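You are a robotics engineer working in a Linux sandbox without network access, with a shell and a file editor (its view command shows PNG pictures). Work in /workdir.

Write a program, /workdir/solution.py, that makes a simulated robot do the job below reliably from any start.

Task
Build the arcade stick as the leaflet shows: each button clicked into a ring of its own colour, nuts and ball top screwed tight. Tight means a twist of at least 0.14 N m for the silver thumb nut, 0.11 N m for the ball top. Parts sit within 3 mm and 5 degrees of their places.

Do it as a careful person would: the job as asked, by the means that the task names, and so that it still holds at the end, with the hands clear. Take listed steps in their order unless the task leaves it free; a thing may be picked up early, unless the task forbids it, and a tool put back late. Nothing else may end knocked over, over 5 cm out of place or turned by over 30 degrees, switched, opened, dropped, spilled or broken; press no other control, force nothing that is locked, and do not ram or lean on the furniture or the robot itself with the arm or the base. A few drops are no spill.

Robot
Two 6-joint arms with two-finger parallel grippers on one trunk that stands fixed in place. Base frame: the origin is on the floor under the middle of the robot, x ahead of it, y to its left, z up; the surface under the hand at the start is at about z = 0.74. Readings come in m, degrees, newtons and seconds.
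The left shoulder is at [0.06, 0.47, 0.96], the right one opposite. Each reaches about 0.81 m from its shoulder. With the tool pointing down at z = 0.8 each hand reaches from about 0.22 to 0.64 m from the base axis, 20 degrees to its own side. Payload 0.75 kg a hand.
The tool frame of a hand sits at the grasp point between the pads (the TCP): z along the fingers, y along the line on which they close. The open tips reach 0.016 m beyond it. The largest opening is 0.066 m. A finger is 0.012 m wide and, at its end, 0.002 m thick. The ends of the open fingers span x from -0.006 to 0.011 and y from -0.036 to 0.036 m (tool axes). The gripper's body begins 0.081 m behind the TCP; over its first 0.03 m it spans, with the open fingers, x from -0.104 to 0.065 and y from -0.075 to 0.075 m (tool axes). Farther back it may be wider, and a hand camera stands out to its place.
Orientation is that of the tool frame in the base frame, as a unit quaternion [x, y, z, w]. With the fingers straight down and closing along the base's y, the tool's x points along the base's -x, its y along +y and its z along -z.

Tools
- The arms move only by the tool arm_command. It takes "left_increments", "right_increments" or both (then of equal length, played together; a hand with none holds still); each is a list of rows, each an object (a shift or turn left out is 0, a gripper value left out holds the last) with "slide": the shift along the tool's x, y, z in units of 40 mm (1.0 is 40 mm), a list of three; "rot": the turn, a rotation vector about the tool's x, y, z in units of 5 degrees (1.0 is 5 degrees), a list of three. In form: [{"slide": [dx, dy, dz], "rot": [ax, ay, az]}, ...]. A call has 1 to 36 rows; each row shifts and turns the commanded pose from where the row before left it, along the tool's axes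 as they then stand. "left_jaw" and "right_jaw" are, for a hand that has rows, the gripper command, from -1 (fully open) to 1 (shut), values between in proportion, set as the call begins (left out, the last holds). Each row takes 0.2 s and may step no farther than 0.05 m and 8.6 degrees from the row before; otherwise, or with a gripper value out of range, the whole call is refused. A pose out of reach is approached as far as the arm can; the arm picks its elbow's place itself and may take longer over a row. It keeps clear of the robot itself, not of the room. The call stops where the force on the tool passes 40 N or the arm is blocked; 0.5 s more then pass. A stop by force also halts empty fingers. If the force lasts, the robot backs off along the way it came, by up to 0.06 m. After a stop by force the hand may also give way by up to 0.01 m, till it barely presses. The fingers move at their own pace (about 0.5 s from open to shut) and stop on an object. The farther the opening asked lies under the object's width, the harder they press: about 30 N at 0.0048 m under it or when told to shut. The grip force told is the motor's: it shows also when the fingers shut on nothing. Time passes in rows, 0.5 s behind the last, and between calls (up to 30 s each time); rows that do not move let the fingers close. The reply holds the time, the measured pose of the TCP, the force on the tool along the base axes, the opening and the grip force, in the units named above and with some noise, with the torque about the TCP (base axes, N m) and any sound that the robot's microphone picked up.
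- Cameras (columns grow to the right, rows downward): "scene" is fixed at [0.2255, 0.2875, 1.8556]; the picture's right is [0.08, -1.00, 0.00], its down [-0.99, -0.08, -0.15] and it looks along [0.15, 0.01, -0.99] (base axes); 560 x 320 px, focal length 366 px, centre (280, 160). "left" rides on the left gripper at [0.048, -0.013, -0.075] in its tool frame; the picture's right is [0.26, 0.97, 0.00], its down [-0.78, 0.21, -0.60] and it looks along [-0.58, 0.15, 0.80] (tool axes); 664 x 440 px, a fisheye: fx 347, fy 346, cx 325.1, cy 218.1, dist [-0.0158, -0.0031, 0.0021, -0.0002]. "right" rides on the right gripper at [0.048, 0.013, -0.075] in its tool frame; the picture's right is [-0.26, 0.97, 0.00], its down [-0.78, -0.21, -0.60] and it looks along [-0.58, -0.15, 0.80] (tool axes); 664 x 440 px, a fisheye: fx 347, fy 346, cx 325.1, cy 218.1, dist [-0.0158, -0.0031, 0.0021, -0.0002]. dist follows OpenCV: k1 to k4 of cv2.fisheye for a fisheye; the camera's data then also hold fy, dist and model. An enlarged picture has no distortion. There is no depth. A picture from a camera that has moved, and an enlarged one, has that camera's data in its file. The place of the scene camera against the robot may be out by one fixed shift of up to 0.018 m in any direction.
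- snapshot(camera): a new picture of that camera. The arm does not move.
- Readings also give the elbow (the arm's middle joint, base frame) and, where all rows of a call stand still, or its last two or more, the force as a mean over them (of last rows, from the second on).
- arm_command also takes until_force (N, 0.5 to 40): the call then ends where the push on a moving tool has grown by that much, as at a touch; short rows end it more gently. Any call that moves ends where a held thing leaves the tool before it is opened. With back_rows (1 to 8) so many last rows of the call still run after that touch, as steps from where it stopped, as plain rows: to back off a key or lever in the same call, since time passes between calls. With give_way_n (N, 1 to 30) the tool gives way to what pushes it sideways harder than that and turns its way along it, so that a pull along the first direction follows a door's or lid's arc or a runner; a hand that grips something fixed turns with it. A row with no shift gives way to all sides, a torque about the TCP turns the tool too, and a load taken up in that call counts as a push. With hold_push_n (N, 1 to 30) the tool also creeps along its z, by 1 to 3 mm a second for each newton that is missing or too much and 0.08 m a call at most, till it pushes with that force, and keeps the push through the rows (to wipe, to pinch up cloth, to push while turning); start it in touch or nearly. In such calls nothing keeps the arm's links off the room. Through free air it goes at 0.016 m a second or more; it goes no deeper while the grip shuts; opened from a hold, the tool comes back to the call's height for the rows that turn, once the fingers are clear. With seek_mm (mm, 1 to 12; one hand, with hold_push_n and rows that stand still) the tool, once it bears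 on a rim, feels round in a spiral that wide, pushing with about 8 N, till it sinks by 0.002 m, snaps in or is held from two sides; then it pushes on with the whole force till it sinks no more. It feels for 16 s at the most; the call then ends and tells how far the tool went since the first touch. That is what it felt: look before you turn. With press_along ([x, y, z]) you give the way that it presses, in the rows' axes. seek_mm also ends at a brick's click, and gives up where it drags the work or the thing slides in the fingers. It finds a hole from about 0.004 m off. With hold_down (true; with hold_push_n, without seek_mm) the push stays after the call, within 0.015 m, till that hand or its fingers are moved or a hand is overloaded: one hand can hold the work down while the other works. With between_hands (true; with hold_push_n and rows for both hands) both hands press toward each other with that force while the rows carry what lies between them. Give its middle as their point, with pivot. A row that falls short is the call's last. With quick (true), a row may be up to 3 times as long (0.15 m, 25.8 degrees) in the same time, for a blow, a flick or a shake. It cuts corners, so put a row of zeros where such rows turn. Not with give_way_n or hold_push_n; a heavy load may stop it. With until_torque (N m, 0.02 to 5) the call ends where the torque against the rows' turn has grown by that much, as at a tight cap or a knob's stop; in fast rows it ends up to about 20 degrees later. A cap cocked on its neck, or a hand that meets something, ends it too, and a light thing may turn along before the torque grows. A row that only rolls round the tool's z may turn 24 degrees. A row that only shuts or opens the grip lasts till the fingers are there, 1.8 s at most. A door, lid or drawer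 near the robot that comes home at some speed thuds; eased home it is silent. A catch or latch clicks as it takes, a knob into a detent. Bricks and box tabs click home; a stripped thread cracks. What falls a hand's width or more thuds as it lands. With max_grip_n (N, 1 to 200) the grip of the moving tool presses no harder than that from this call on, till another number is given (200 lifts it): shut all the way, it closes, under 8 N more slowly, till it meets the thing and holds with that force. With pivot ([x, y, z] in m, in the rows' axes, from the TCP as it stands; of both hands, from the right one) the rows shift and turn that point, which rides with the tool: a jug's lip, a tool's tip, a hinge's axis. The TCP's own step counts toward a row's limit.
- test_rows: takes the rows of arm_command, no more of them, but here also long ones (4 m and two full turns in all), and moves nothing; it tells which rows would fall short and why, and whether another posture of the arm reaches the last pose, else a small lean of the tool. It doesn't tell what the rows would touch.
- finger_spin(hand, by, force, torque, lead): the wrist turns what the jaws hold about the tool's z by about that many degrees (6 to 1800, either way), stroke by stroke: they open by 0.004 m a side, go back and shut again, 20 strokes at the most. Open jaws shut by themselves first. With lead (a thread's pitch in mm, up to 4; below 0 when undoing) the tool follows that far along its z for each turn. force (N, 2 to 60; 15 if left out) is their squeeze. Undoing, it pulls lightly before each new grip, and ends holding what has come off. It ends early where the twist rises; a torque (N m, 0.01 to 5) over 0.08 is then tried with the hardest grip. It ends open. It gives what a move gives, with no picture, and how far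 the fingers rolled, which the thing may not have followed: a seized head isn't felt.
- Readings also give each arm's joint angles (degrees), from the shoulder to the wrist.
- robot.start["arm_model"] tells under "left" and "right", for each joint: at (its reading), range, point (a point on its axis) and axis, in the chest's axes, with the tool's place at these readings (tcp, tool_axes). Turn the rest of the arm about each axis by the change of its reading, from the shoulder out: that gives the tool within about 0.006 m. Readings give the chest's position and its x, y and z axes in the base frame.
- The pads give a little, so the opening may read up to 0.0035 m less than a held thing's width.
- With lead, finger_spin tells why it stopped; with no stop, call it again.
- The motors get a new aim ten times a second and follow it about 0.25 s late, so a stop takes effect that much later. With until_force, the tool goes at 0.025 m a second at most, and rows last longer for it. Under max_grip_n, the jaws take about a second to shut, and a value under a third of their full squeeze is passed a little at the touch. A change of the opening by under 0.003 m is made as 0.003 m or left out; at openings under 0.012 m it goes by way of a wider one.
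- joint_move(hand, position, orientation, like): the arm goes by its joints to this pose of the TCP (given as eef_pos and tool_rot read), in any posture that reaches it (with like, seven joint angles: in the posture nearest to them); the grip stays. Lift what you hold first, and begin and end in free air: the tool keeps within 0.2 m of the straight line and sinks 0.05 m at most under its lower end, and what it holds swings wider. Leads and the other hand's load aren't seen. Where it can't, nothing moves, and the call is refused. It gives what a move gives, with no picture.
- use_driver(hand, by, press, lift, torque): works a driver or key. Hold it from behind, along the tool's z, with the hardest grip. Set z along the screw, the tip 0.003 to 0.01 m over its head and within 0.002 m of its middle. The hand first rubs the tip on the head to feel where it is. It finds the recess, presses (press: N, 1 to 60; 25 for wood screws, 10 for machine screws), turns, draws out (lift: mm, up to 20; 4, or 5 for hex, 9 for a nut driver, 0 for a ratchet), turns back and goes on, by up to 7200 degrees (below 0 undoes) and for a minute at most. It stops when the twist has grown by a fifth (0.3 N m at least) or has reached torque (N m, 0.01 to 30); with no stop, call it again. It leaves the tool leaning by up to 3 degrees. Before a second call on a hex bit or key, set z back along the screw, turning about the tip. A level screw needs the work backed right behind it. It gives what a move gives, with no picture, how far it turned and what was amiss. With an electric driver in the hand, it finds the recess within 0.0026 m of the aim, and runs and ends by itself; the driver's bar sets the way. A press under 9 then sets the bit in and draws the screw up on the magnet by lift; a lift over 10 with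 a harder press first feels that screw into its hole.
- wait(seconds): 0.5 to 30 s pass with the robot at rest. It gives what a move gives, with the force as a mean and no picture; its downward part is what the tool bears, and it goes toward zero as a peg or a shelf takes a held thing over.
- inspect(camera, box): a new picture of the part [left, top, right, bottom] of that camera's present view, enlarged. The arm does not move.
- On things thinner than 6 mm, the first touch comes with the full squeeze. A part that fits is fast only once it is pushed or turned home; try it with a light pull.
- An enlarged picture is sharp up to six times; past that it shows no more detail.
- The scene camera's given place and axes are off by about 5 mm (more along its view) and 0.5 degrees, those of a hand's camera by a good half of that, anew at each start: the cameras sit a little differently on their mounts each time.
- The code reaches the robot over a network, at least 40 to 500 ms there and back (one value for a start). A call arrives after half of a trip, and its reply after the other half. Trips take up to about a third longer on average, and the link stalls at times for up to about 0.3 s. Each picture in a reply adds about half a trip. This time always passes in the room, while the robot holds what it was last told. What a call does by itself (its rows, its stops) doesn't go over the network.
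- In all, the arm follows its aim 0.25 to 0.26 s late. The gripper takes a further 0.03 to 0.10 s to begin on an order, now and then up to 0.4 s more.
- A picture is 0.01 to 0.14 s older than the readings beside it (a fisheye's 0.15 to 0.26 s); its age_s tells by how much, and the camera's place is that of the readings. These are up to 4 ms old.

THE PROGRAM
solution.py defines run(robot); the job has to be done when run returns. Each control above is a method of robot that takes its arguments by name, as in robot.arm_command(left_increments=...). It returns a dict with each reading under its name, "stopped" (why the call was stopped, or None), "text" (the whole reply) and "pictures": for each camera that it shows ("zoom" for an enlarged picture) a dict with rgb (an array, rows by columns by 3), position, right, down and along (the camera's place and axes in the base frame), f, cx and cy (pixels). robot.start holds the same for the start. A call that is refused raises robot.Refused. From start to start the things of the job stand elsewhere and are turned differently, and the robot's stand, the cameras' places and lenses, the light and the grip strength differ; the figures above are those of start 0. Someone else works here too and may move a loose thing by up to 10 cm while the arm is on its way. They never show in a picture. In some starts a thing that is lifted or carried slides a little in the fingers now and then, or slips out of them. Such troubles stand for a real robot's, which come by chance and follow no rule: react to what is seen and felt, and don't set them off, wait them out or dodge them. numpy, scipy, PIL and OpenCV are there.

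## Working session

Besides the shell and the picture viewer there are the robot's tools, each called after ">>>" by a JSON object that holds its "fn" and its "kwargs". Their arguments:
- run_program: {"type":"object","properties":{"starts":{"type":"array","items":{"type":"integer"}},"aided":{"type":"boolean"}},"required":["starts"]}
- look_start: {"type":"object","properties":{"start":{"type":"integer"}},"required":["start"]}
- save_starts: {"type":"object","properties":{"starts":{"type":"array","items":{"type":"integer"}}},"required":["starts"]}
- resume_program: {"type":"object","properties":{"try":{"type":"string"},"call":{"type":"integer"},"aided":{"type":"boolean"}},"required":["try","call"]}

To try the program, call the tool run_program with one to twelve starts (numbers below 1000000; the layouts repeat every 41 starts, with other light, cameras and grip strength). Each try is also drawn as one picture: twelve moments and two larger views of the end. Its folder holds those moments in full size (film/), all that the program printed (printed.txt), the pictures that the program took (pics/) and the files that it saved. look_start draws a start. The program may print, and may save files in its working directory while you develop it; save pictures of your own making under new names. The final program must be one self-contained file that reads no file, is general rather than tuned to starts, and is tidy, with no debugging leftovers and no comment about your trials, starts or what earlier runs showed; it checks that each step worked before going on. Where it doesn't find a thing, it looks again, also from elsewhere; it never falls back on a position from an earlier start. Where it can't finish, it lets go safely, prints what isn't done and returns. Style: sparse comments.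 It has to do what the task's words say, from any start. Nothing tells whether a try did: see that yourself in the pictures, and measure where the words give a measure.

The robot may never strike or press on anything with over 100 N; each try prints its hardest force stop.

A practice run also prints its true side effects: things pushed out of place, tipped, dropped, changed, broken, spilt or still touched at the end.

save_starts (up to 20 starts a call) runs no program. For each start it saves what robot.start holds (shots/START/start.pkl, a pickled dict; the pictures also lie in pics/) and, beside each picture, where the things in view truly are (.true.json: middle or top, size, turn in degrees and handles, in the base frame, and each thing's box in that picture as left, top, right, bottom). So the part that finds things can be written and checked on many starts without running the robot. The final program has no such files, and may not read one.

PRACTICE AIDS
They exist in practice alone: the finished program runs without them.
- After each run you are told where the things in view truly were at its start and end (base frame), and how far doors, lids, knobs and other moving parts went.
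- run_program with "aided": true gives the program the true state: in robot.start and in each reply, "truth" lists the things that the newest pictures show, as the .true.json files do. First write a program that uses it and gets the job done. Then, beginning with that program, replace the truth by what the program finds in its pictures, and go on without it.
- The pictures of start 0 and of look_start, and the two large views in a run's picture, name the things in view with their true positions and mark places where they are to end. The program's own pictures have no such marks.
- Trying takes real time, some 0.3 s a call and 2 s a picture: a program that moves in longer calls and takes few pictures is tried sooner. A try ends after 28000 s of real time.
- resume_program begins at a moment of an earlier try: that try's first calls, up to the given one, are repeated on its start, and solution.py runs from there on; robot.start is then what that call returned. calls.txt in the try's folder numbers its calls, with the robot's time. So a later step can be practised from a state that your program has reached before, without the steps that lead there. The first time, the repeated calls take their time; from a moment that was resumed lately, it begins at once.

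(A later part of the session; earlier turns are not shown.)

```bash
cd /workdir && cat src/c_models.py src/d_kin.py src/e_arm.py
```

```text
# ---------------------------------------------------------------- the hand and the parts (mm)

FINGER_TIP = [(8.6, 0, 16), (-1.35, 0, 16), (8.6, 2, 16), (-1.35, 2, 16)]
FINGER_WAIST = [(15.8, 3.6, -20), (-14.2, 3.6, -20), (15.8, 17.8, -20), (-14.2, 17.8, -20)]
FINGER_BASE = [(x, y, z) for x, z in ((16, -20), (-15, -20), (28, -33), (32, -45), (30, -81), (-30, -81))
               for y in (4 - z / 20, 28)]


def fingers(width, grow=0.0):
    """The two fingers at an opening, in the tool's axes."""
    shape = Shape(pitch=1.0, skin=0.15 - grow)
    for side in (-1, 1):
        def at(points):
            return (np.array(points, float) + (0, width / MM / 2, 0)) * (1, side, 1)
        shape.solids += [Hull(at(FINGER_TIP + FINGER_WAIST)), Hull(at(FINGER_BASE))]
        near, far, outer, far_base, outer_base = at(FINGER_TIP[:3] + [(-21.3, 5.56, -40), FINGER_WAIST[2]])
        shape.line(near, far, (0, -side, 0), -1).line(far, far_base, (0, -side, 0), -1)
        shape.line(outer, outer_base, (1, 0, 1), -1)
    return shape


@functools.lru_cache(maxsize=64)
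def hand_points(width):
    """Points all over the fingers and the near side of the hand, in the tool's axes."""
    parts = [grid(range(-104, 66, 12), range(-75, 76, 15), [-81]), grid(range(42, 91, 12), range(-36, 37, 12), [-58]),
             grid([-140, 90], range(-40, 41, 20), [-150])]
    for z in (16, 12, 8, 3, -3, -10, -17, -25, -33, -42, -52, -65):
        back, front, inner, outer = (np.interp(-z, (-16, 20, 45, 81), values) for values in (
            (-1.4, -14.2, -23, -30), (8.6, 15.8, 32, 32), (0, 3.6, 6, 8), (2, 17.8, 28, 42)))
        across = np.linspace(inner, outer, 3) + width / MM / 2
        parts.append(grid(np.linspace(back, front, 5), np.r_[across, -across], [z]))
    return np.vstack(parts) * MM


RIM, FLOOR, PANEL_TOP = 50, 4, 54
STUDS = [(-66, 116), (66, 116), (-66, -116), (66, -116)]
SHAFT, WEIGHT_SEAT, BOARD_SEAT = (0, 78), (-33, -40), (34, -40)
RINGS = [(15, 16), (-27, 16), (25, -22), (-17, -22), (25, -60), (-17, -60), (19, -98), (-23, -98)]


def rib(shape, a, b, inward, top, thickness, bevel):
    """A white rib on the case's floor, from the line a-b of its inner face."""
    a, b, inward = (np.array([*v, 0.0]) for v in (a, b, inward))
    profile = [inward * u + UP * z for u, z in
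               ((0, top - bevel), (-thickness, top), (-bevel, top), (0, FLOOR), (-thickness, FLOOR))]
    shape.solids.append(Hull([end + corner for end in (a, b) for corner in profile]))
    shape.line(a + profile[0], b + profile[0], inward, 1).line(a + profile[1], b + profile[1], -inward, 1)


def case_shape():
    shape = Shape(pitch=2.5).rect((-80, 80), (-130, 130), RIM).rect((-77, 77), (-127, 127), RIM)
    (px, py), (wx, wy), (bx, by) = SHAFT, WEIGHT_SEAT, BOARD_SEAT
    for s in (-1, 1):
        shape.block((s * 80, s * 77), (-130, 130), (0, RIM)).block((-80, 80), (s * 130, s * 127), (0, RIM))
        rib(shape, (px + s * 26.4, py - 26.4), (px + s * 26.4, py + 26.4), (-s, 0), 16, 4.2, 2.1)
        rib(shape, (px - 26.4, py + s * 26.4), (px + 26.4, py + s * 26.4), (0, -s), 16, 4.2, 2.1)
        rib(shape, (wx - 17.6, wy + s * 55.6), (wx + 17.6, wy + s * 55.6), (0, -s), 9.8, 3.2, 1.6)
        rib(shape, (bx + s * 12, by - 20), (bx + s * 12, by + 20), (-s, 0), 7.7, 3, 0)
        shape.circle(5, 7.7, (bx, by + s * 33), 1)
        for t in (-1, 1):
            rib(shape, (wx + s * 17.6, wy + t * 20), (wx + s * 17.6, wy + t * 55.6), (-s, 0), 9.8, 3.2, 1.6)
            shape.line((s * 80, t * 130, 2), (s * 80, t * 130, RIM))
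    for at in STUDS:
        shape.cylinder(3, (RIM, 65), at, rims=())
        shape.solids.append(Hull([(*(r[:2] * 7 + at), z) for r in ring(8) for z in (FLOOR, RIM)]))
    return shape


def panel_shape():
    shape = Shape(pitch=2.5).rect((-80, 80), (-130, 130), 4, 1).rect((-80, 80), (-130, 130), 0)
    for at in RINGS:
        shape.circle(18.5, 4, at, -1).circle(15.8, 4, at, 1)
    for at in STUDS:
        shape.circle(3.3, 4, at, -1)
    return shape.circle(10, 4, SHAFT, -1).block((-80, 80), (-130, 130), (0, 4))


def board_shape():
    shape = Shape(1).box((-40, 40), (-19, 19), (0, 1.6)).box((-22, 22), (-7, 7), (1.6, 14.6))
    return shape.rect((-19, 19), (-3, 3), 14.6, -1).circle(2.7, 1.6, (-33, 0)).circle(2.7, 1.6, (33, 0))


def lever_shape():
    shape = Shape(1).box((-26, 26), (-26, 26), (0, 32)).cylinder(11, (32, 42))
    return shape.cylinder(4.5, (42, 85), rims=(1,)).cylinder(3, (85, 93), rims=())


def button_shape():
    shape = Shape(0.8).cylinder(11.5, (0, 4), rims=(0,), top_radius=14).cylinder(14, (4, 20.4), rims=())
    return shape.cylinder(16.5, (20.4, 23.8)).cylinder(12.1, (23.8, 29.5))


class Kind:
    """A sort of part and how it is taken: where the pads touch, how far the tips go past that and the
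    width between them (mm), in how many turns it looks alike, and the way the fingers close (degrees)."""

    def __init__(self, name, shape, touch, depth, width, turns=24, roll=0.0, mass=0.0):
        self.name, self.shape, self.width, self.roll, self.mass = name, shape, width * MM, roll * DEG, mass
        self.touch, self.pad = np.array(touch) * MM, np.array([2.5, 0, 16 - depth]) * MM
        self.round = turns > 4
        self.turns = np.array([frame(R=rot_z(2 * np.pi * k / turns)) for k in range(turns)])
        self.corners = np.vstack([solid.corners for solid in shape.solids])
        self.radius, self.height = np.hypot(*self.corners.T[:2]).max(), self.corners[:, 2].max()

    def grasp(self, pitch):
        """The tool's frame in the part's axes, leaning about the line on which the fingers close."""
        R = rot_z(self.roll) @ rot_y(pitch) @ DOWN
        return frame(self.touch - R @ self.pad, R)


CASE = case_shape()
PANEL = Kind("panel", panel_shape(), (-1, -3, 2), 8, 22, 1, -40.1, mass=0.2)
BOARD = Kind("board", board_shape(), (0, 0, 10), 4.5, 14, 2)
WEIGHT = Kind("weight", Shape(1.5).box((-55, 55), (-17, 17), (0, 16)), (0, 0, 10), 4, 34, 2, mass=0.47)
LEVER = Kind("lever unit", lever_shape(), (0, 0, 25), 5, 52, 4, mass=0.1)
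NUT = Kind("nut", Shape(0.6).cylinder(7.6, (0, 4), rims=(0,)).cylinder(10.6, (4, 14)).circle(3.8, 14, polarity=-1),
           (0, 0, 8), 4, 21.2)
BUTTON = Kind("button", button_shape(), (0, 0, 22), 5, 33)
WASHER = Kind("washer", Shape(0.8).cylinder(20, (0, 3)).circle(5.4, 3), (0, 0, 1.5), 5, 40)
SLEEVE = Kind("sleeve", Shape(0.5).cylinder(7.4, (0, 29)).circle(5.6, 29), (0, 0, 19), 5, 14.8)
BALL = Kind("ball top", Shape(0.8).ball(17.5, 16), (0, 0, 16), 6, 35)


# ---------------------------------------------------------------- kinematics

class Chain:
    """The six joints of one arm: shoulder yaw and pitch, elbow, and a spherical wrist."""

    def __init__(self, start, hand):
        model = start["arm_model"][hand]
        moving = [0, 1, 3, 4, 5, 6]
        points = np.array(model["point"])
        self.side = np.sign(model["axis"][0][2])
        self.shoulder = points[1] + start["chest position"]
        self.limits = np.array(model["range"])[moving] * DEG
        q = np.array(model["at"])[moving] * DEG
        upper = (rot_z(self.side * q[0]) @ rot_y(q[1])).T @ (points[3] - points[1])
        self.upper = upper * [1, 0, 1]
        self.fore = norm(points[5] - points[3])
        self.hand = norm(model["tcp"] - points[5])

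    def links(self, q):
        """The tool's frame, and a point on and the direction of each joint's axis."""
        s = self.side
        R1 = rot_z(s * q[0])
        elbow = self.shoulder + R1 @ rot_y(q[1]) @ self.upper
        R3 = R1 @ rot_y(q[1] + q[2])
        wrist = elbow + self.fore * R3[:, 2]
        R5 = R3 @ rot_z(s * q[3]) @ rot_y(q[4])
        points = np.array([self.shoulder, self.shoulder, elbow, wrist, wrist, wrist])
        axes = np.array([s * UP, R1[:, 1], R1[:, 1], s * R3[:, 2], R5[:, 1], s * R5[:, 2]])
        return frame(wrist + self.hand * R5[:, 2], R5 @ rot_z(s * q[5])), points, axes

    def forward(self, q):
        return self.links(q)[0]

    def gravity(self, q, load=0.0):
        """Rough torques that the links' weight and a load in kg put on the joints."""
        T, points, axes = self.links(q)
        middles = np.array([points[1] + points[2], points[2] + points[3], points[3] + T[:3, 3], 2 * T[:3, 3]]) / 2
        masses = np.array([0.8, 0.9, 0.9, load]) * (np.arange(4) >= np.array([0, 0, 1, 1, 2, 2])[:, None])
        moments = masses @ middles - masses.sum(1)[:, None] * points
        return 9.81 * (axes[:, 1] * moments[:, 0] - axes[:, 0] * moments[:, 1])

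    def inverse(self, T, spare=0.0):
        """Elbow-up joint angles for a pose; None where less than `spare` of the reach would be left."""
        d = T[:3, 3] - self.hand * T[:3, 2] - self.shoulder
        a, b, c = norm(self.upper), self.fore, norm(d)
        if spare and not 0.1 < c < a + b - spare:
            return None
        c = min(c, a + b - 1e-6)
        bend = np.arctan2(self.upper[0], self.upper[2])
        yaw = np.arctan2(d[1], d[0])
        pitch = np.arctan2(np.hypot(d[0], d[1]), d[2]) - np.arccos((a * a + c * c - b * b) / (2 * a * c)) - bend
        elbow = np.arccos((c * c - a * a - b * b) / (2 * a * b)) + bend
        W = (rot_z(yaw) @ rot_y(pitch + elbow)).T @ T[:3, :3]
        q = np.array([self.side * yaw, pitch, elbow, self.side * np.arctan2(W[1, 2], W[0, 2]),
                      np.arccos(np.clip(W[2, 2], -1, 1)), self.side * np.arctan2(W[2, 1], -W[2, 0])])
        return q

    def between(self, q0, q1, shares):
        """Joint angles along a way that keeps the tool's height and its distance from the shoulder even."""
        ends = []
        for q in (q0, q1):
            T = self.forward(q)
            d = T[:3, 3] - self.shoulder
            azimuth = np.arctan2(d[1], d[0])
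            ends.append(np.r_[azimuth, np.hypot(d[0], d[1]), d[2], rot_z(-azimuth) @ T[:3, 2], q[5]])
        way = []
        for share in shares:
            azimuth, radius, height, *axis, roll = ends[0] + share * (ends[1] - ends[0])
            R = rot_z(azimuth)
            T = frame(self.shoulder + R @ [radius, 0, height], R @ swing(-UP, unit(axis)) @ DOWN)
            way.append(np.r_[self.inverse(T)[:5], roll])
        return way

    def allows(self, q, spare):
        margin = 2 * DEG + spare * 3
        return bool(np.all((q > self.limits[:, 0] + margin) & (q < self.limits[:, 1] - margin)))


class Landmark:
    """A thing at rest whose place T is estimated along with the arms' errors."""

    def __init__(self, T, covariance):
        self.T, self.prior, self.stiffness = T, T, np.linalg.inv(covariance)


class Geometry:
    """Where an arm's tool and camera truly are for given joint readings."""

    SPREAD = np.r_[3 * MM, 3 * MM, 3 * MM, np.array([0.5, 0.5, 0.1]) * DEG,
                   np.array([2, 1.5, 1.5, 4, 2, 2]) * DEG,
                   np.array([0.001, 0.08, 0.1, 0.4, 0.3, 0.001]) * DEG,
                   4 * MM, 4 * MM, 4 * MM, np.full(3, 0.3 * DEG)]

    def __init__(self, chain, mount):
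        self.chain, self.given_mount = chain, mount
        self.set(np.zeros(24))

    def set(self, errors):
        self.errors = errors
        self.base = nudged(frame(self.chain.shoulder), errors[:6]) @ frame(-self.chain.shoulder)
        self.mount = nudged(self.given_mount, errors[18:])

    def true_joints(self, q, load):
        return q + self.errors[6:12] + self.errors[12:18] * self.chain.gravity(q, load)

    def tool(self, q, load=0.0):
        return self.base @ self.chain.forward(self.true_joints(q, load))

    def joints(self, T, load=0.0, spare=0.002):
        """The readings at which the tool is truly at T, or None."""
        q = self.chain.inverse(inv(self.base) @ T, spare)
        if q is not None:
            q = 2 * q - self.true_joints(q - self.errors[6:12], load) - self.errors[6:12]
            return q if self.chain.allows(q, spare) else None

    def slopes(self, q, load, point):
        """How a place that is seen at a point shifts and turns with each error."""
        T, points, axes = self.chain.links(self.true_joints(q, load))

        def turns(directions, origins):
            return np.vstack([np.cross(directions, point - origins).T, directions.T])

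        joints, shifts = turns(axes, points), np.eye(6)[:, :3]
        return np.hstack([shifts, turns(np.eye(3), points[0]), joints, joints * self.chain.gravity(q, load),
                          shifts @ T[:3, :3], turns(T[:3, :3].T, apply(T, self.mount[:3, 3]))])


class Calibration:
    """Least squares over all sightings for both arms' errors and the landmarks' places."""

    FLOOR = spread(*[0.25 * MM] * 3, *[0.08 * DEG] * 3)

    def __init__(self, geometries):
        self.geometries, self.landmarks, self.sightings = list(geometries), [], []
        self.covariance = np.diag(np.tile(Geometry.SPREAD, 2) ** 2)

    def add(self, geometry, view, fit, landmark=None):
        """Takes in a fit of a landmark or, without one, of the hand's own fingers."""
        floor = self.FLOOR * (1.0 if landmark else 0.1)
        information = fit.information @ np.linalg.inv(np.eye(6) + floor @ fit.information)
        self.sightings.append((geometry, view.posture, inv(view.T) @ fit.T, information, landmark))
        if landmark and landmark not in self.landmarks:
            self.landmarks.append(landmark)
        for doubt in (0.0, 0.02, 0.05) if len(self.sightings) < 25 else (0.02,):
            self.improve(doubt)

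    def columns(self, geometry, landmark=None):
        own = 24 * self.geometries.index(geometry) + np.arange(24)
        return np.r_[own, 48 + 6 * self.landmarks.index(landmark) + np.arange(6)] if landmark else own

    def improve(self, doubt):
        A = block_diag(*[np.diag(Geometry.SPREAD ** -2.0)] * 2, *[mark.stiffness for mark in self.landmarks])
        b = -A @ np.concatenate([g.errors for g in self.geometries] + [gap(m.T, m.prior) for m in self.landmarks])
        for geometry, posture, seen, information, landmark in self.sightings:
            tool = geometry.tool(*posture)
            apparent = tool @ geometry.mount @ seen
            miss, J = gap(apparent, landmark.T if landmark else tool), geometry.slopes(*posture, apparent[:3, 3])
            J = np.hstack([J, -np.eye(6)]) if landmark else J * (np.arange(24) >= 18)
            weighted = J.T @ information / (1 + doubt * miss @ information @ miss)
            columns = self.columns(geometry, landmark)
            A[np.ix_(columns, columns)] += weighted @ J
            b[columns] -= weighted @ miss
        self.covariance = np.linalg.inv(A)
        step = self.covariance @ b
        for k, geometry in enumerate(self.geometries):
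            geometry.set(geometry.errors + step[24 * k:24 * k + 24])
        for landmark, change in zip(self.landmarks, step[48:].reshape(-1, 6)):
            landmark.T = nudged(landmark.T, change)

    def doubt(self, geometry, posture, point, landmark=None):
        """The covariance of where something at a point will seem to be in that hand's picture."""
        J = geometry.slopes(*posture, point)
        landmark = landmark if landmark in self.landmarks else None
        J, columns = np.hstack([J, -np.eye(6)]) if landmark else J, self.columns(geometry, landmark)
        return J @ self.covariance[np.ix_(columns, columns)] @ J.T + 4 * self.FLOOR


# ---------------------------------------------------------------- the arms

class Trouble(Exception):
    """A step that did not work out."""


class Arm:
    """Moves one arm in true coordinates, making up for the droop and the friction of its joints."""

    DROOP = np.array([0, 0.17, 0.13, 0.1, 0.3, 0]) * DEG
    FRICTION = np.array([0.12, 0.2, 0.32, 0.12, 0.11, 0.14]) * DEG
    LOAD_FRICTION = np.array([0, 0.095, 0, 0, 0, 0]) * DEG
    OPEN = 0.066

    def __init__(self, robot, hand):
        self.robot, self.hand = robot, hand
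        self.chain = Chain(robot.start, hand)
        self.lens = robot.start["pictures"][hand]
        self.geometry = Geometry(self.chain, inv(tool_frame(robot.start, hand)) @ camera_frame(self.lens))
        self.mount_known = self.parked = False
        self.held = self.grip = self.pressed = None
        self.slack, self.borne = np.zeros(6), 0.0
        self.note(robot.start)

    def note(self, reply):
        self.reply, self.stopped = reply, reply.get("stopped")
        self.q = self.chain.inverse(tool_frame(reply, self.hand))
        self.width = reply[self.hand + "_gripper_width"]

    @property
    def load(self):
        return self.held.kind.mass if self.held else 0.0

    @property
    def T(self):
        return self.geometry.tool(self.q, self.load)

    def joints(self, T):
        q = self.geometry.joints(T, self.load)
        if q is None:
            raise Trouble("a pose is out of reach")
        return q

    def spare_reach(self, T):
        wrist = T[..., :3, 3] - self.chain.hand * T[..., :3, 2]
        span = norm(self.chain.upper) + self.chain.fore
        return span - np.linalg.norm(wrist - apply(self.geometry.base, self.chain.shoulder), axis=-1)

    def within_reach(self, T):
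        """T, drawn toward the shoulder as far as it has to be."""
        inward = unit((self.chain.shoulder - T[:3, 3]) * [1, 1, 0])
        return frame(T[:3, 3] + 1.3 * max(0.0, 0.004 - self.spare_reach(T)) * inward, T[:3, :3])

    def motors(self, q, load):
        return q - self.DROOP * self.chain.gravity(q, load)

    def play(self, q):
        return self.FRICTION + self.LOAD_FRICTION * np.abs(self.chain.gravity(q, self.load))

    def lose_track(self):
        self.slack, self.pressed, self.borne = np.zeros(6), None, self.load

    def send(self, rows, opening=None, **options):
        if opening is not None:
            options[self.hand + "_jaw"] = float(np.clip(1 - 2 * opening / self.OPEN, -1, 1))
        for first in range(0, len(rows), 36):
            self.note(self.robot.arm_command(**{self.hand + "_increments": rows[first:first + 36]}, **options))
            if self.stopped:
                self.lose_track()
                return False
        return True

    def follow(self, way, rest=0, push=0.0, ease=False, **options):
        """Sends a row for each of the joint readings on the way and bears down with `push` newtons at its end.

        With `ease` the joints end in the middle of their play. False if the call was stopped."""
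        motors = self.motors(self.q if self.pressed is None else self.pressed, self.borne)
        rows, aim = [], self.chain.forward(motors + self.play(motors) * self.slack)
        limit = 2.9 if options.get("quick") else 0.97
        loads = np.linspace(self.borne, self.load - push / 9.81, len(way) + 1)[1:]
        for q, load in zip(way, loads if push else np.full(len(way), self.load)):
            motors, before = self.motors(q, load), motors
            self.slack = np.clip(self.slack + (motors - before) / (0.03 * DEG), -1, 1) * (not ease)
            step = gap(self.chain.forward(motors + self.play(motors) * self.slack), aim)
            parts = int(max(norm(step[:3]) / 0.05, norm(step[3:]) / (8.6 * DEG)) / limit) + 1
            for _ in range(parts):
                R, aim = aim[:3, :3], nudged(aim, step / parts)
                rows.append({"slide": (step[:3] @ R / parts / 0.04).tolist(),
                             "rot": (step[3:] @ R / parts / (5 * DEG)).tolist()})
        self.pressed, self.borne, self.parked = way[-1] if push else None, loads[-1], False
        return self.send(rows + [{"slide": [0, 0, 0]}] * rest, **options)

    def way(self, poses, stride=0.02, turn=8 * DEG, q=None):
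        """Joint readings from here through the poses, with a soft start and a halt at each."""
        way, q = [], self.q if q is None else q
        for T in poses:
            goal = self.joints(T)
            step = gap(self.chain.forward(goal), self.chain.forward(q))
            size = max(norm(step[:3]) / stride, norm(step[3:]) / turn, abs(goal[5] - q[5]) / turn)
            shares = np.r_[0.4, np.ones(int(size)), 0.4].cumsum() if size > 0.4 else np.ones(1)
            way += self.chain.between(q, goal, shares / shares[-1])[:-1] + [goal] * (1 + (size > 1))
            q = goal
        return way

    def go(self, *poses, stride=0.02, **options):
        if not self.follow(self.way(poses, stride), **options):
            raise Trouble(f"the {self.hand} arm was stopped: {self.stopped}")

    def set_fingers(self, opening, **options):
        self.send([{"slide": [0, 0, 0]}] * 3, opening, **options)

    def wrist_step(self, point, shift, yaw=0.0):
        """The change of the wrist's joints that shifts a point on the tool sideways."""
        _, points, axes = self.chain.links(self.geometry.true_joints(self.q, self.load))
        J = np.vstack([np.cross(axes[3:], point - points[3:]).T[:2], axes[3:, 2]])
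        return np.r_[0, 0, 0, np.linalg.solve(J, [shift[0], shift[1], yaw])]

    def settle(self, T, ride, across, along, radius=0.0):
        """Brings a frame that rides with the tool to T, the last bit sideways by the wrist alone."""
        for _ in range(7):
            now = self.T @ ride
            miss = gap(T, now)
            if abs(miss[2]) > along or norm(miss[:2]) > 0.003 or norm(miss[3:5]) * max(radius, 0.07) > 0.0018:
                self.go(T @ inv(ride), stride=0.012)
            elif norm(miss[:2]) + abs(miss[5]) * radius > across:
                step = self.wrist_step(now[:3, 3], miss, miss[5])
                self.follow([self.q + 0.8 * step * (np.abs(step) > 0.09 * DEG)])
            else:
                return True
        return False

    def press(self, T, push, stride=0.004):
        """Goes to T or as near as it can get, and bears down."""
        way = self.way([T], stride, q=self.pressed)
        return self.follow(way + way[-1:] * int(1 + push / 8), 1, push)

    def stir(self, point, radius, push):
        """Keeps pressing and takes a point on the tool once round a circle."""
        middle = self.pressed
        self.follow([middle + self.wrist_step(point, radius * out) for out in ring(8)[np.r_[:8, 0]]] + [middle], 0, push)

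    def relax(self):
        self.follow([self.q], ease=True)

    def picture(self, point=None, size=0.0):
        """A view from the hand's camera: all of it, or an enlarged square round a point."""
        geometry = self.geometry
        if point is None:
            picture = self.robot.snapshot(camera=self.hand)["pictures"][self.hand]
        else:
            box = View(self.lens, self.T @ geometry.mount).box_round(point, size)
            picture = self.robot.inspect(camera=self.hand, box=box)["pictures"]["zoom"]
        if not self.mount_known:
            geometry.given_mount, self.mount_known = inv(tool_frame(self.reply, self.hand)) @ camera_frame(picture), True
            geometry.set(geometry.errors)
        q = self.chain.inverse(camera_frame(picture) @ inv(geometry.given_mount))
        self.slack, self.q = np.clip(self.slack - (q - self.q) / self.play(q), -1, 1), q
        view = View(picture, self.T @ geometry.mount)
        view.posture = q, self.load
        return view
```

```bash
cd /workdir && cat src/f_bench.py src/g_find.py src/h_handle.py
```

```text
# ---------------------------------------------------------------- the bench

class Part:
    """A part as last seen; `fitted` once it sits in its place."""

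    def __init__(self, kind, T, colour=None):
        self.kind, self.T, self.colour, self.fitted = kind, T, colour, False

    @property
    def middle(self):
        return apply(self.T, self.kind.height / 2 * UP)


class Terrain:
    """Heights over the bench, with every solid grown sideways by a margin."""

    CELL, CORNER, SIZE = 0.002, np.array([-0.2, -1.1]), (650, 1100)

    def __init__(self, solids, ground, margin):
        heights = np.full(self.SIZE, ground, np.float32)
        for corners in sorted(solids, key=lambda corners: corners[:, 2].max()):
            outline = cv2.convexHull(self.cells(corners)[:, ::-1].copy())
            cv2.fillConvexPoly(heights, outline, max(ground, float(corners[:, 2].max())))
        span = 2 * round(margin / self.CELL) + 1
        self.heights = cv2.dilate(heights, cv2.getStructuringElement(cv2.MORPH_ELLIPSE, (span, span)))

    def cells(self, points):
        return np.round((points[..., :2] - self.CORNER) / self.CELL).astype(np.int32)

    def clearance(self, points):
        i, j = np.clip(self.cells(points), 0, np.array(self.SIZE) - 1).T
        return float((points[:, 2] - self.heights[i, j]).min())


class Bench:
    """Both arms, their calibration, the things around them, and safe ways between those."""

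    TABLE = 0.745
    # The side wall, the back wall and the leaflet's stand, in the case's axes.
    KEEP_OUT = [grid((-1, 1), (0.625, 1.5), [1]), grid((0.59, 1), (-1.5, 1.5), [1])] + [
        grid((0.23 + 0.6 * z, 0.6), (-0.3, 0.14), [z + 0.025]) for z in np.arange(0, 0.3, 0.025)]

    def __init__(self, robot):
        self.robot = robot
        self.arms = [Arm(robot, hand) for hand in HANDS]
        self.calibration = Calibration(arm.geometry for arm in self.arms)
        self.case = self.lid = None
        self.parts = []

    @property
    def ground(self):
        return self.case.T[2, 3] if self.case else self.TABLE

    def things(self, without=None):
        held = [arm.held for arm in self.arms]
        things = [(part.kind.shape, part.T) for part in self.parts if part is not without and part not in held]
        return things + ([(CASE, self.case.T)] if self.case and without is not self.case else [])

    def terrain(self, margin, without=None, ground=None):
        solids = [apply(T, solid.corners) for shape, T in self.things(without) for solid in shape.solids]
        solids += [apply(self.case.T, corners) for corners in self.KEEP_OUT] if self.case else []
        return Terrain(solids, ground or self.ground, margin)

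    def travel(self, arm, T, opening=None, headroom=0.012):
        """Up as far as needed, across, and down to T."""
        for other in self.arms:
            if other is not arm and not other.parked and T is not None:
                self.travel(other, None)
        home = frame([0.26, arm.chain.shoulder[1] * (0.95 if arm.hand == "left" else 0.8), 1.0], DOWN)
        goal, start = home if T is None else T, arm.T
        body = hand_points(max(arm.width, opening or 0))
        if arm.held:
            body = np.vstack([body, apply(arm.grip, arm.held.kind.shape.samples[:, :3])])
        terrain = self.terrain(headroom)
        floor = min(start[2, 3], goal[2, 3]) if self.case else 1.0
        for via, height in itertools.product(([], [home]), floor + np.arange(0, 0.3, 0.012)):
            poses = [arm.within_reach(lifted(P, max(0.0, height - P[2, 3]))) for P in (start, *via, goal)]
            if any(arm.geometry.joints(P) is None for P in poses[1:]):
                continue
            if arm.geometry.joints(poses[0]) is None:
                poses = poses[1:]
            across = arm.way(poses[1:], 0.012, 6 * DEG, arm.joints(poses[0])) or [arm.joints(poses[0])]
            if all(terrain.clearance(apply(arm.geometry.tool(q), body)) > headroom for q in across):
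                break
        else:
            raise Trouble("no free way")
        ends = [P for P, near in ((poses[0], start), (poses[-1], goal)) if norm(gap(P, near)) > 0.001]
        poses = [P for P in poses if any(P is end for end in ends) or not (P is poses[0] or P is poses[-1])] + [goal]
        stride, turn = (0.03, 14 * DEG) if arm.held else (0.05, 18 * DEG)
        if not arm.follow(arm.way(poses, stride, turn), opening=opening, quick=True):
            raise Trouble(f"the {arm.hand} arm was stopped on its way: {arm.stopped}")
        arm.parked = T is None

    def viewpoints(self, arm, point, distance):
        """Poses from which the camera sees a point between the fingers, with the sight line's lean and the joints."""
        sight = DOWN @ unit([-0.45, -0.12 * arm.chain.side, 0.88])
        terrain, body = self.terrain(0.04), hand_points(arm.OPEN)[::3]
        outward = unit((point - arm.chain.shoulder) * [1, 1, 0])
        leans = [(0, 0)] + list(itertools.product((15, 30, 45, 60), (0, -45, 45, -100, 100, 180)))
        for (lean, side), turn in itertools.product(np.array(leans) * DEG, np.arange(0, 360, 20) * DEG):
            along = np.sin(lean) * rot_z(side) @ outward - np.cos(lean) * UP
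            R = swing(-UP, along) @ rot_z(turn) @ swing(sight, -UP) @ DOWN
            T = frame(point - along * distance / np.cos(lean) ** 0.7 - R @ arm.geometry.mount[:3, 3], R)
            if R[2, 2] < -0.6 and T[0, 3] > 0.22 and arm.chain.side * T[1, 3] < 0.1:
                q = arm.geometry.joints(T, spare=0.015)
                if q is not None and abs(q[3]) < 55 * DEG and terrain.clearance(apply(T, body)) > 0.04:
                    yield T, lean, q

    def look_at(self, arm, point, distance):
        """Takes the camera to a near view of a point from well above."""
        options = list(self.viewpoints(arm, point, distance))
        if not options:
            raise Trouble("no view of a place")
        self.travel(arm, min(options, key=lambda o: 4 * o[1] + np.abs(o[2] - arm.q).max())[0], arm.OPEN)

    def cover(self, arm, view, without=None):
        """Brings a view up to date with the calibration and with what may hide a thing in it."""
        tool = arm.geometry.tool(*view.posture)
        view.T, view.blockers = tool @ arm.geometry.mount, [(fingers(arm.width, 0.7), tool)] + self.things(without)
        if arm.held and arm.held is not without:
            view.blockers.append((arm.held.kind.shape, tool @ arm.grip))
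        return view

    @staticmethod
    def seek(view, shape, guess, span, turns=(0,), grain=0.002):
        """The best fit of a shape within `span` of a guess."""
        extent = np.abs(shape.samples[:, :2]).max()
        plan = Plan(view, guess[:3, 3] + UP * shape.samples[:, 2].mean(), span + 1.3 * extent, grain)
        poses = [frame(guess[:3, 3], rot_z(turn) @ guess[:3, :3]) for turn in turns]
        doubt = spread(0.02, 0.02, 0.015, 4 * DEG, 4 * DEG, 6 * DEG)
        return best_fit(view, shape, plan.best_places(shape, poses, span) or [guess], doubt, 4 * grain, 0.6, 20)

    def sight(self, arm, view):
        """Fits the case, or the panel once it is on, and improves the calibration; where it seems to be."""
        panel = next((part for part in self.parts if part.kind is PANEL and part.fitted), None)
        landmark, shape = (self.lid, PANEL.shape) if panel else (self.case, CASE)
        self.cover(arm, view, panel or self.case)
        doubt = self.calibration.doubt(arm.geometry, view.posture, landmark.T[:3, 3], landmark)
        span = 3 * np.sqrt(np.trace(doubt[:3, :3])) + 0.2 * np.sqrt(doubt[5, 5])
        if span > 0.015:
            fit = self.seek(view, shape, landmark.T, min(span + 0.01, 0.08), np.arange(-9, 10, 3) * DEG)
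        else:
            fit = best_fit(view, shape, [landmark.T], 4 * doubt, max(span / 2, 0.002), 0.6)
        trace('sight', arm.hand, 'span %.0f' % (span * 1e3), fit, landmark.T, view, shape)
        if fit.score < 0.42 or fit.count < 50:
            return None
        seen = inv(view.T) @ fit.T
        self.calibration.add(arm.geometry, view, fit, landmark)
        return self.cover(arm, view).T @ seen

    def sight_fingers(self, arm):
        view = arm.picture()
        fit = fit_shape(view, fingers(arm.width), arm.T, spread(*[4 * MM] * 3, *[0.3 * DEG] * 3), 0.005)
        trace('fingers', arm.hand, '', fit, arm.T)
        if fit.score > 0.6:
            self.calibration.add(arm.geometry, view, fit)
        return self.cover(arm, view)

    def find_case(self):
        arm = self.arms[0]
        for y, height in ((0.22, 0.42), (0.1, 0.36), (0.33, 0.36), (0.0, 0.42)):
            middle = np.array([0.44, y, self.TABLE])
            self.look_at(arm, middle, height)
            view = self.sight_fingers(arm)
            rough = self.seek(view, CASE, frame(middle), 0.25, np.arange(-12, 13, 4) * DEG, 0.003)
            trace('rough', '', '', rough, frame(middle), view, CASE)
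            view = self.cover(arm, arm.picture(rough.T[:3, 3], 0.36))
            fit = self.seek(view, CASE, rough.T, 0.02, np.arange(-4, 5, 2) * DEG)
            trace('case', '', '', fit, frame(middle), view, CASE)
            if fit.score > 0.5 and fit.count > 250:
                level = frame([*fit.T[:2, 3], self.TABLE], rot_z(yaw_of(fit.T)))
                self.case = Landmark(level, spread(0.05, 0.05, 0.01, 0.05 * DEG, 0.05 * DEG, 10 * DEG))
                self.calibration.add(arm.geometry, view, fit, self.case)
                return
        raise Trouble("the case was not found")

    def calibrate(self, arm):
        """Looks at the case from the poses that tell the most about the arm's errors."""
        sighted, tried = 0, []
        for _ in range(14):
            middle = self.case.T[:3, 3] + 0.02 * UP
            options = [o for distance in (0.26, 0.36) for o in self.viewpoints(arm, middle, distance)
                       if all(np.abs(o[2] - q).max() > 12 * DEG for q in tried)]

            def worth(option):
                doubt = self.calibration.doubt(arm.geometry, (option[2], 0.0), middle, self.case)
                news = np.linalg.slogdet(doubt)[1] if sighted else 0.0
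                return news - 3 * option[1] - 0.3 * np.abs(option[2] - arm.q).max() + 3 * abs(option[0][1, 0])

            T, _, q = max(options, key=worth)
            tried.append(q)
            self.travel(arm, T, arm.OPEN)
            if sighted < 2:
                self.sight_fingers(arm)
            sighted += self.sight(arm, arm.picture(middle, 0.3)) is not None
            if sighted == 7:
                return
        raise Trouble(f"the {arm.hand} arm could not be calibrated")


# ---------------------------------------------------------------- finding the parts

class Finder(Bench):
    """Finds the loose parts and measures where they are."""

    def locate(self, arm, part, span=0.012):
        """Measures a part anew from where the camera stands."""
        kind = part.kind
        view = self.cover(arm, arm.picture(part.middle, 2 * (max(kind.radius, kind.height / 2) + span)), part)
        turns = (0,) if kind.round else np.arange(-6, 7, 3) * DEG
        plan = Plan(view, part.middle, kind.radius + span + kind.height, max(0.0005, kind.radius / 60))
        poses = [frame(part.T[:3, 3], rot_z(turn) @ part.T[:3, :3]) for turn in turns]
        slant = 0.5 * DEG if tilt_of(part.T) < 3 * DEG else 5 * DEG
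        doubt = spread(0.004, 0.004, 0.002, slant, slant, 5 * DEG)
        fit = best_fit(view, kind.shape, plan.best_places(kind.shape, poses, span) or [part.T], doubt, 0.0025, 0.55)
        trace('locate', kind.name, '', fit, part.T, view, kind.shape)
        if fit.score < 0.33:
            raise Trouble(f"the {kind.name} is not where it was")
        part.T = fit.T


# ---------------------------------------------------------------- taking and setting down

PITCHES = np.arange(-130, 131, 10) * DEG
PLAY = (0.006, 0.0035)


def backed(T, distance):
    return T @ frame([0, 0, -distance])


class Handler(Finder):
    """Takes parts up, hands them on over the mat where one arm cannot do the whole way, and seats them."""

    def easiest(self, arm, kind, pose, grasp, terrains, rise=0.0):
        """Of the turns in which a part looks alike, the one that a grasp suits best: cost, pose and opening."""
        poses = pose @ kind.turns
        tools = poses @ grasp
        above = tools + frame(rise * UP) - np.eye(4)
        spare = np.minimum(np.minimum(arm.spare_reach(tools), arm.spare_reach(above)), arm.spare_reach(backed(tools, 0.02)))
        outward = unit((pose[:3, 3] - arm.chain.shoulder) * [1, 1, 0])
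        lean, roll = np.arccos(np.clip(-tools[:, 2, 2], -1, 1)), np.arccos(np.clip(-tools[:, :3, 0] @ outward, -1, 1))
        costs = lean / (12 * DEG) + np.maximum(0.03 - spare, 0) / 0.012 + (roll / (130 * DEG)) ** 4
        best = np.inf, None, None
        for k in np.argsort(costs):
            if costs[k] >= best[0] or spare[k] < 0.005 or lean[k] > 60 * DEG:
                continue
            for penalty, (play, terrain) in enumerate(itertools.product(PLAY, terrains)):
                opening = min(kind.width + 2 * play, arm.OPEN)
                body = hand_points(opening)
                if costs[k] + penalty < best[0] and all(
                        terrain.clearance(apply(T, body)) > 0 for T in (tools[k], backed(tools[k], 0.025))):
                    q = arm.geometry.joints(tools[k], spare=0.005)
                    if q is not None and abs(q[3]) < 75 * DEG and abs(q[5]) < 165 * DEG:
                        best = costs[k] + penalty, poses[k], opening
                    break
        return best

    def terrains(self, part):
        ground = min(self.ground, apply(part.T, part.kind.corners)[:, 2].min())
        return [self.terrain(margin, part, ground) for margin in (0.006, 0.002)]

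    def costs(self, kind, pose, terrains, rise=0.0):
        """What each arm and each lean of its tool would cost for a part in a pose."""
        table = np.full((2, len(PITCHES)), np.inf)
        for (a, arm), (p, pitch) in itertools.product(enumerate(self.arms), enumerate(PITCHES)):
            if abs(pitch) < tilt_of(pose) + 56 * DEG:
                table[a, p] = self.easiest(arm, kind, pose, kind.grasp(pitch), terrains, rise)[0]
        return table.ravel()

    def resting_places(self, part):
        """Free spots on the mat, for the part standing and, if it has fallen over, also lying."""
        terrain = self.terrain(part.kind.radius + 0.02, part)
        spots = apply(self.case.T, grid(np.arange(-0.15, 0.16, 0.05), np.arange(-0.38, 0.39, 0.04), [0]))
        spots = [p for p in spots if terrain.clearance(p[None]) > -0.002 and p[0] > 0.24]
        spots.sort(key=lambda p: norm(p[:2] - [0.3, 0]))
        turns = (0,) if part.kind.round else np.arange(0, 180, 45) * DEG
        places = [frame(p, rot_z(turn)) for p in spots[:60 // len(turns)] for turn in turns]
        if part.kind.round and tilt_of(part.T) > 45 * DEG:
            for arm in self.arms:
                p = min(spots, key=lambda p: abs(norm((p - arm.chain.shoulder)[:2]) - 0.38) + 0.3 * norm(p - part.middle))
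                for turn in np.arange(0, 360, 45) * DEG:
                    R = rot_z(turn) @ rot_y(90 * DEG)
                    places.append(frame(p + part.kind.radius * UP - R[:, 2] * part.kind.height / 2, R))
        return places

    def next_move(self, part, goal, rise, fussy=1.0):
        """The arm, its lean and the place for the first move on the easiest route to the goal."""
        terrains, relay = self.terrains(part), 3.0
        start, end = self.costs(part.kind, part.T, terrains), fussy * self.costs(part.kind, goal, terrains, rise)
        places, tables, rest = [goal], [end], np.zeros(1)
        if (start + end).min() > start.min() + end.min() + relay or not np.isfinite(start + end).any():
            places += self.resting_places(part)
            tables = np.array([end] + [self.costs(part.kind, place, terrains) for place in places[1:]])
            moves = (tables[:, None] + tables[None]).min(-1) + relay
            rest = np.r_[0, np.full(len(places) - 1, np.inf)]
            for _ in range(3):
                rest = np.minimum(rest, (moves + rest).min(1))
        total = start + np.array(tables) + rest[:, None]
        place, a, p = np.unravel_index(total.argmin(), (len(places), 2, len(PITCHES)))
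        if not np.isfinite(total.min()):
            raise Trouble(f"the {part.kind.name} cannot be brought to its place")
        trace('route', part.kind.name, HANDS[a], round(PITCHES[p] / DEG), places[place][:3, 3], 'relay' * bool(place), total.min())
        return self.arms[a], PITCHES[p], places[place]

    def take(self, arm, part, pitch):
        kind, grasp = part.kind, part.kind.grasp(pitch)
        for attempt in range(3):
            _, pose, opening = self.easiest(arm, kind, part.T, grasp, self.terrains(part))
            if pose is None:
                raise Trouble(f"no grasp for the {kind.name}")
            tool = pose @ grasp
            top = apply(part.T, kind.corners)[:, 2].max() if kind is not LEVER else part.middle[2]
            hover = arm.within_reach(backed(tool, (top + 0.034 - tool[2, 3]) / -tool[2, 2]))
            miss = gap(hover, arm.T)
            if attempt and norm(miss[:3]) < 0.012 and norm(miss[3:]) < 20 * DEG:
                break
            part.T = pose
            self.travel(arm, hover, arm.OPEN)
            self.locate(arm, part)
        arm.go(hover, opening=opening)
        pads = frame(kind.pad)
        arm.settle(backed(tool, 0.008) @ pads, pads, 0.0015, 0.003)
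        arm.settle(tool @ pads, pads, 0.001, 0.0015)
        trace('grasp', gap(arm.T, tool), 'opening', opening)
        arm.set_fingers(0.0)
        trace('width', arm.width)
        if not -0.005 < arm.width - kind.width < 0.002:
            self.let_go(arm, opening)
            raise Trouble(f"the fingers missed the {kind.name}")
        arm.grip = inv(arm.T) @ pose
        arm.grip[1, 3] -= apply(arm.grip, kind.touch)[1]
        arm.held = part
        arm.go(arm.within_reach(lifted(arm.T, 0.02)), stride=0.008)
        self.check_grip(arm, arm.picture())

    def check_grip(self, arm, view):
        """Measures how the part sits between the fingers."""
        part, R = arm.held, block_diag(arm.T[:3, :3], arm.T[:3, :3])
        if arm.width < part.kind.width - 0.006:
            raise Trouble(f"the {part.kind.name} slipped out")
        del self.cover(arm, view, part).blockers[1:]
        doubt = R @ spread(0.002, 0.0005, 0.002, 1.5 * DEG, 4 * DEG, 1.5 * DEG) @ R.T
        fit = best_fit(view, part.kind.shape, [arm.T @ arm.grip], doubt, 0.003, 0.55)
        trace('grip', part.kind.name, '', fit, arm.T @ arm.grip, view, part.kind.shape)
        if fit.score > 0.35:
            arm.grip = inv(arm.T) @ fit.T

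    def let_go(self, arm, opening):
        """Opens the fingers a little, draws back till there is room, and opens them wide."""
        if arm.held:
            arm.held.T = arm.T @ arm.grip
        arm.held = None
        arm.relax()
        arm.set_fingers(opening)
        terrain, clear = self.terrain(0.004), arm.within_reach(backed(arm.T, 0.025))
        while terrain.clearance(apply(clear, hand_points(arm.OPEN))) < 0.008 and clear[2, 3] < arm.T[2, 3] + 0.1:
            clear = arm.within_reach(lifted(clear, 0.01))
        arm.go(arm.within_reach(backed(arm.T, 0.025)), clear, stride=0.012)
        arm.set_fingers(arm.OPEN)

    def carry(self, arm, place, rise):
        """Carries the held part to `rise` over a place; the place, turned to suit, and the opening for letting go."""
        part = arm.held
        _, pose, opening = self.easiest(arm, part.kind, place, inv(arm.grip), self.terrains(part), rise)
        if pose is None:
            raise Trouble(f"the {part.kind.name} sits badly in the hand")
        self.travel(arm, arm.within_reach(lifted(pose, rise) @ inv(arm.grip)))
        return pose, opening

    def set_down(self, arm, place):
        pose, opening = self.carry(arm, place, 0.015)
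        self.check_grip(arm, arm.picture())
        arm.settle(lifted(pose, 0.003), arm.grip, 0.003, 0.002)
        arm.press(pose @ inv(arm.grip), 2)
        self.let_go(arm, opening)

    def fetch(self, part, goal, rise, fussy=1.0):
        """Takes a part into the hand that can bring it to its goal."""
        for _ in range(5):
            arm, pitch, place = self.next_move(part, goal, rise, fussy)
            self.take(arm, part, pitch)
            if place is goal:
                return arm
            self.set_down(arm, place)
        raise Trouble(f"the {part.kind.name} did not get near its place")

    def offer(self, arm, seat, entry, pose):
        """Holds the part just over its guide, lined up by what the camera sees of both; where it has to go."""
        kind, landmark = arm.held.kind, self.lid or self.case
        R = pose[:3, :3]
        for height, across in ((0.007, 0.0015), (0.003, 0.0007)):
            view = arm.picture()
            self.check_grip(arm, view)
            seen = self.sight(arm, view)
            pose = frame(apply(landmark.T if seen is None else seen, seat[:3, 3]), R)
            ok = arm.settle(lifted(pose, entry + height), arm.grip, across, height / 2, 0.0 if kind.round else kind.radius)
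            trace('offer', ok, gap(arm.T @ arm.grip, lifted(pose, entry)))
        return pose

    def insert(self, arm, pose, entry, push):
        """Lowers the part into its guide, feeling round if it lands on the rim; how far it stays over its seat."""
        def miss():
            trace('insert', gap(arm.T @ arm.grip, pose), arm.reply[arm.hand + '_wrist_force'])
            return gap(arm.T @ arm.grip, pose)[:3]

        now = arm.T @ arm.grip
        arm.press(frame(pose[:3, 3] + (entry - 0.002) * UP, now[:3, :3]) @ inv(arm.grip), 3)
        for radius in (0.002, 0.003, 0.004, None):
            if miss()[2] < entry - 0.0022:
                arm.press(lifted(arm.T, -miss()[2]), push)
                break
            if radius is None or arm.pressed is None:
                break
            arm.stir((arm.T @ arm.grip)[:3, 3], radius, 3)
        return miss()[2]
```

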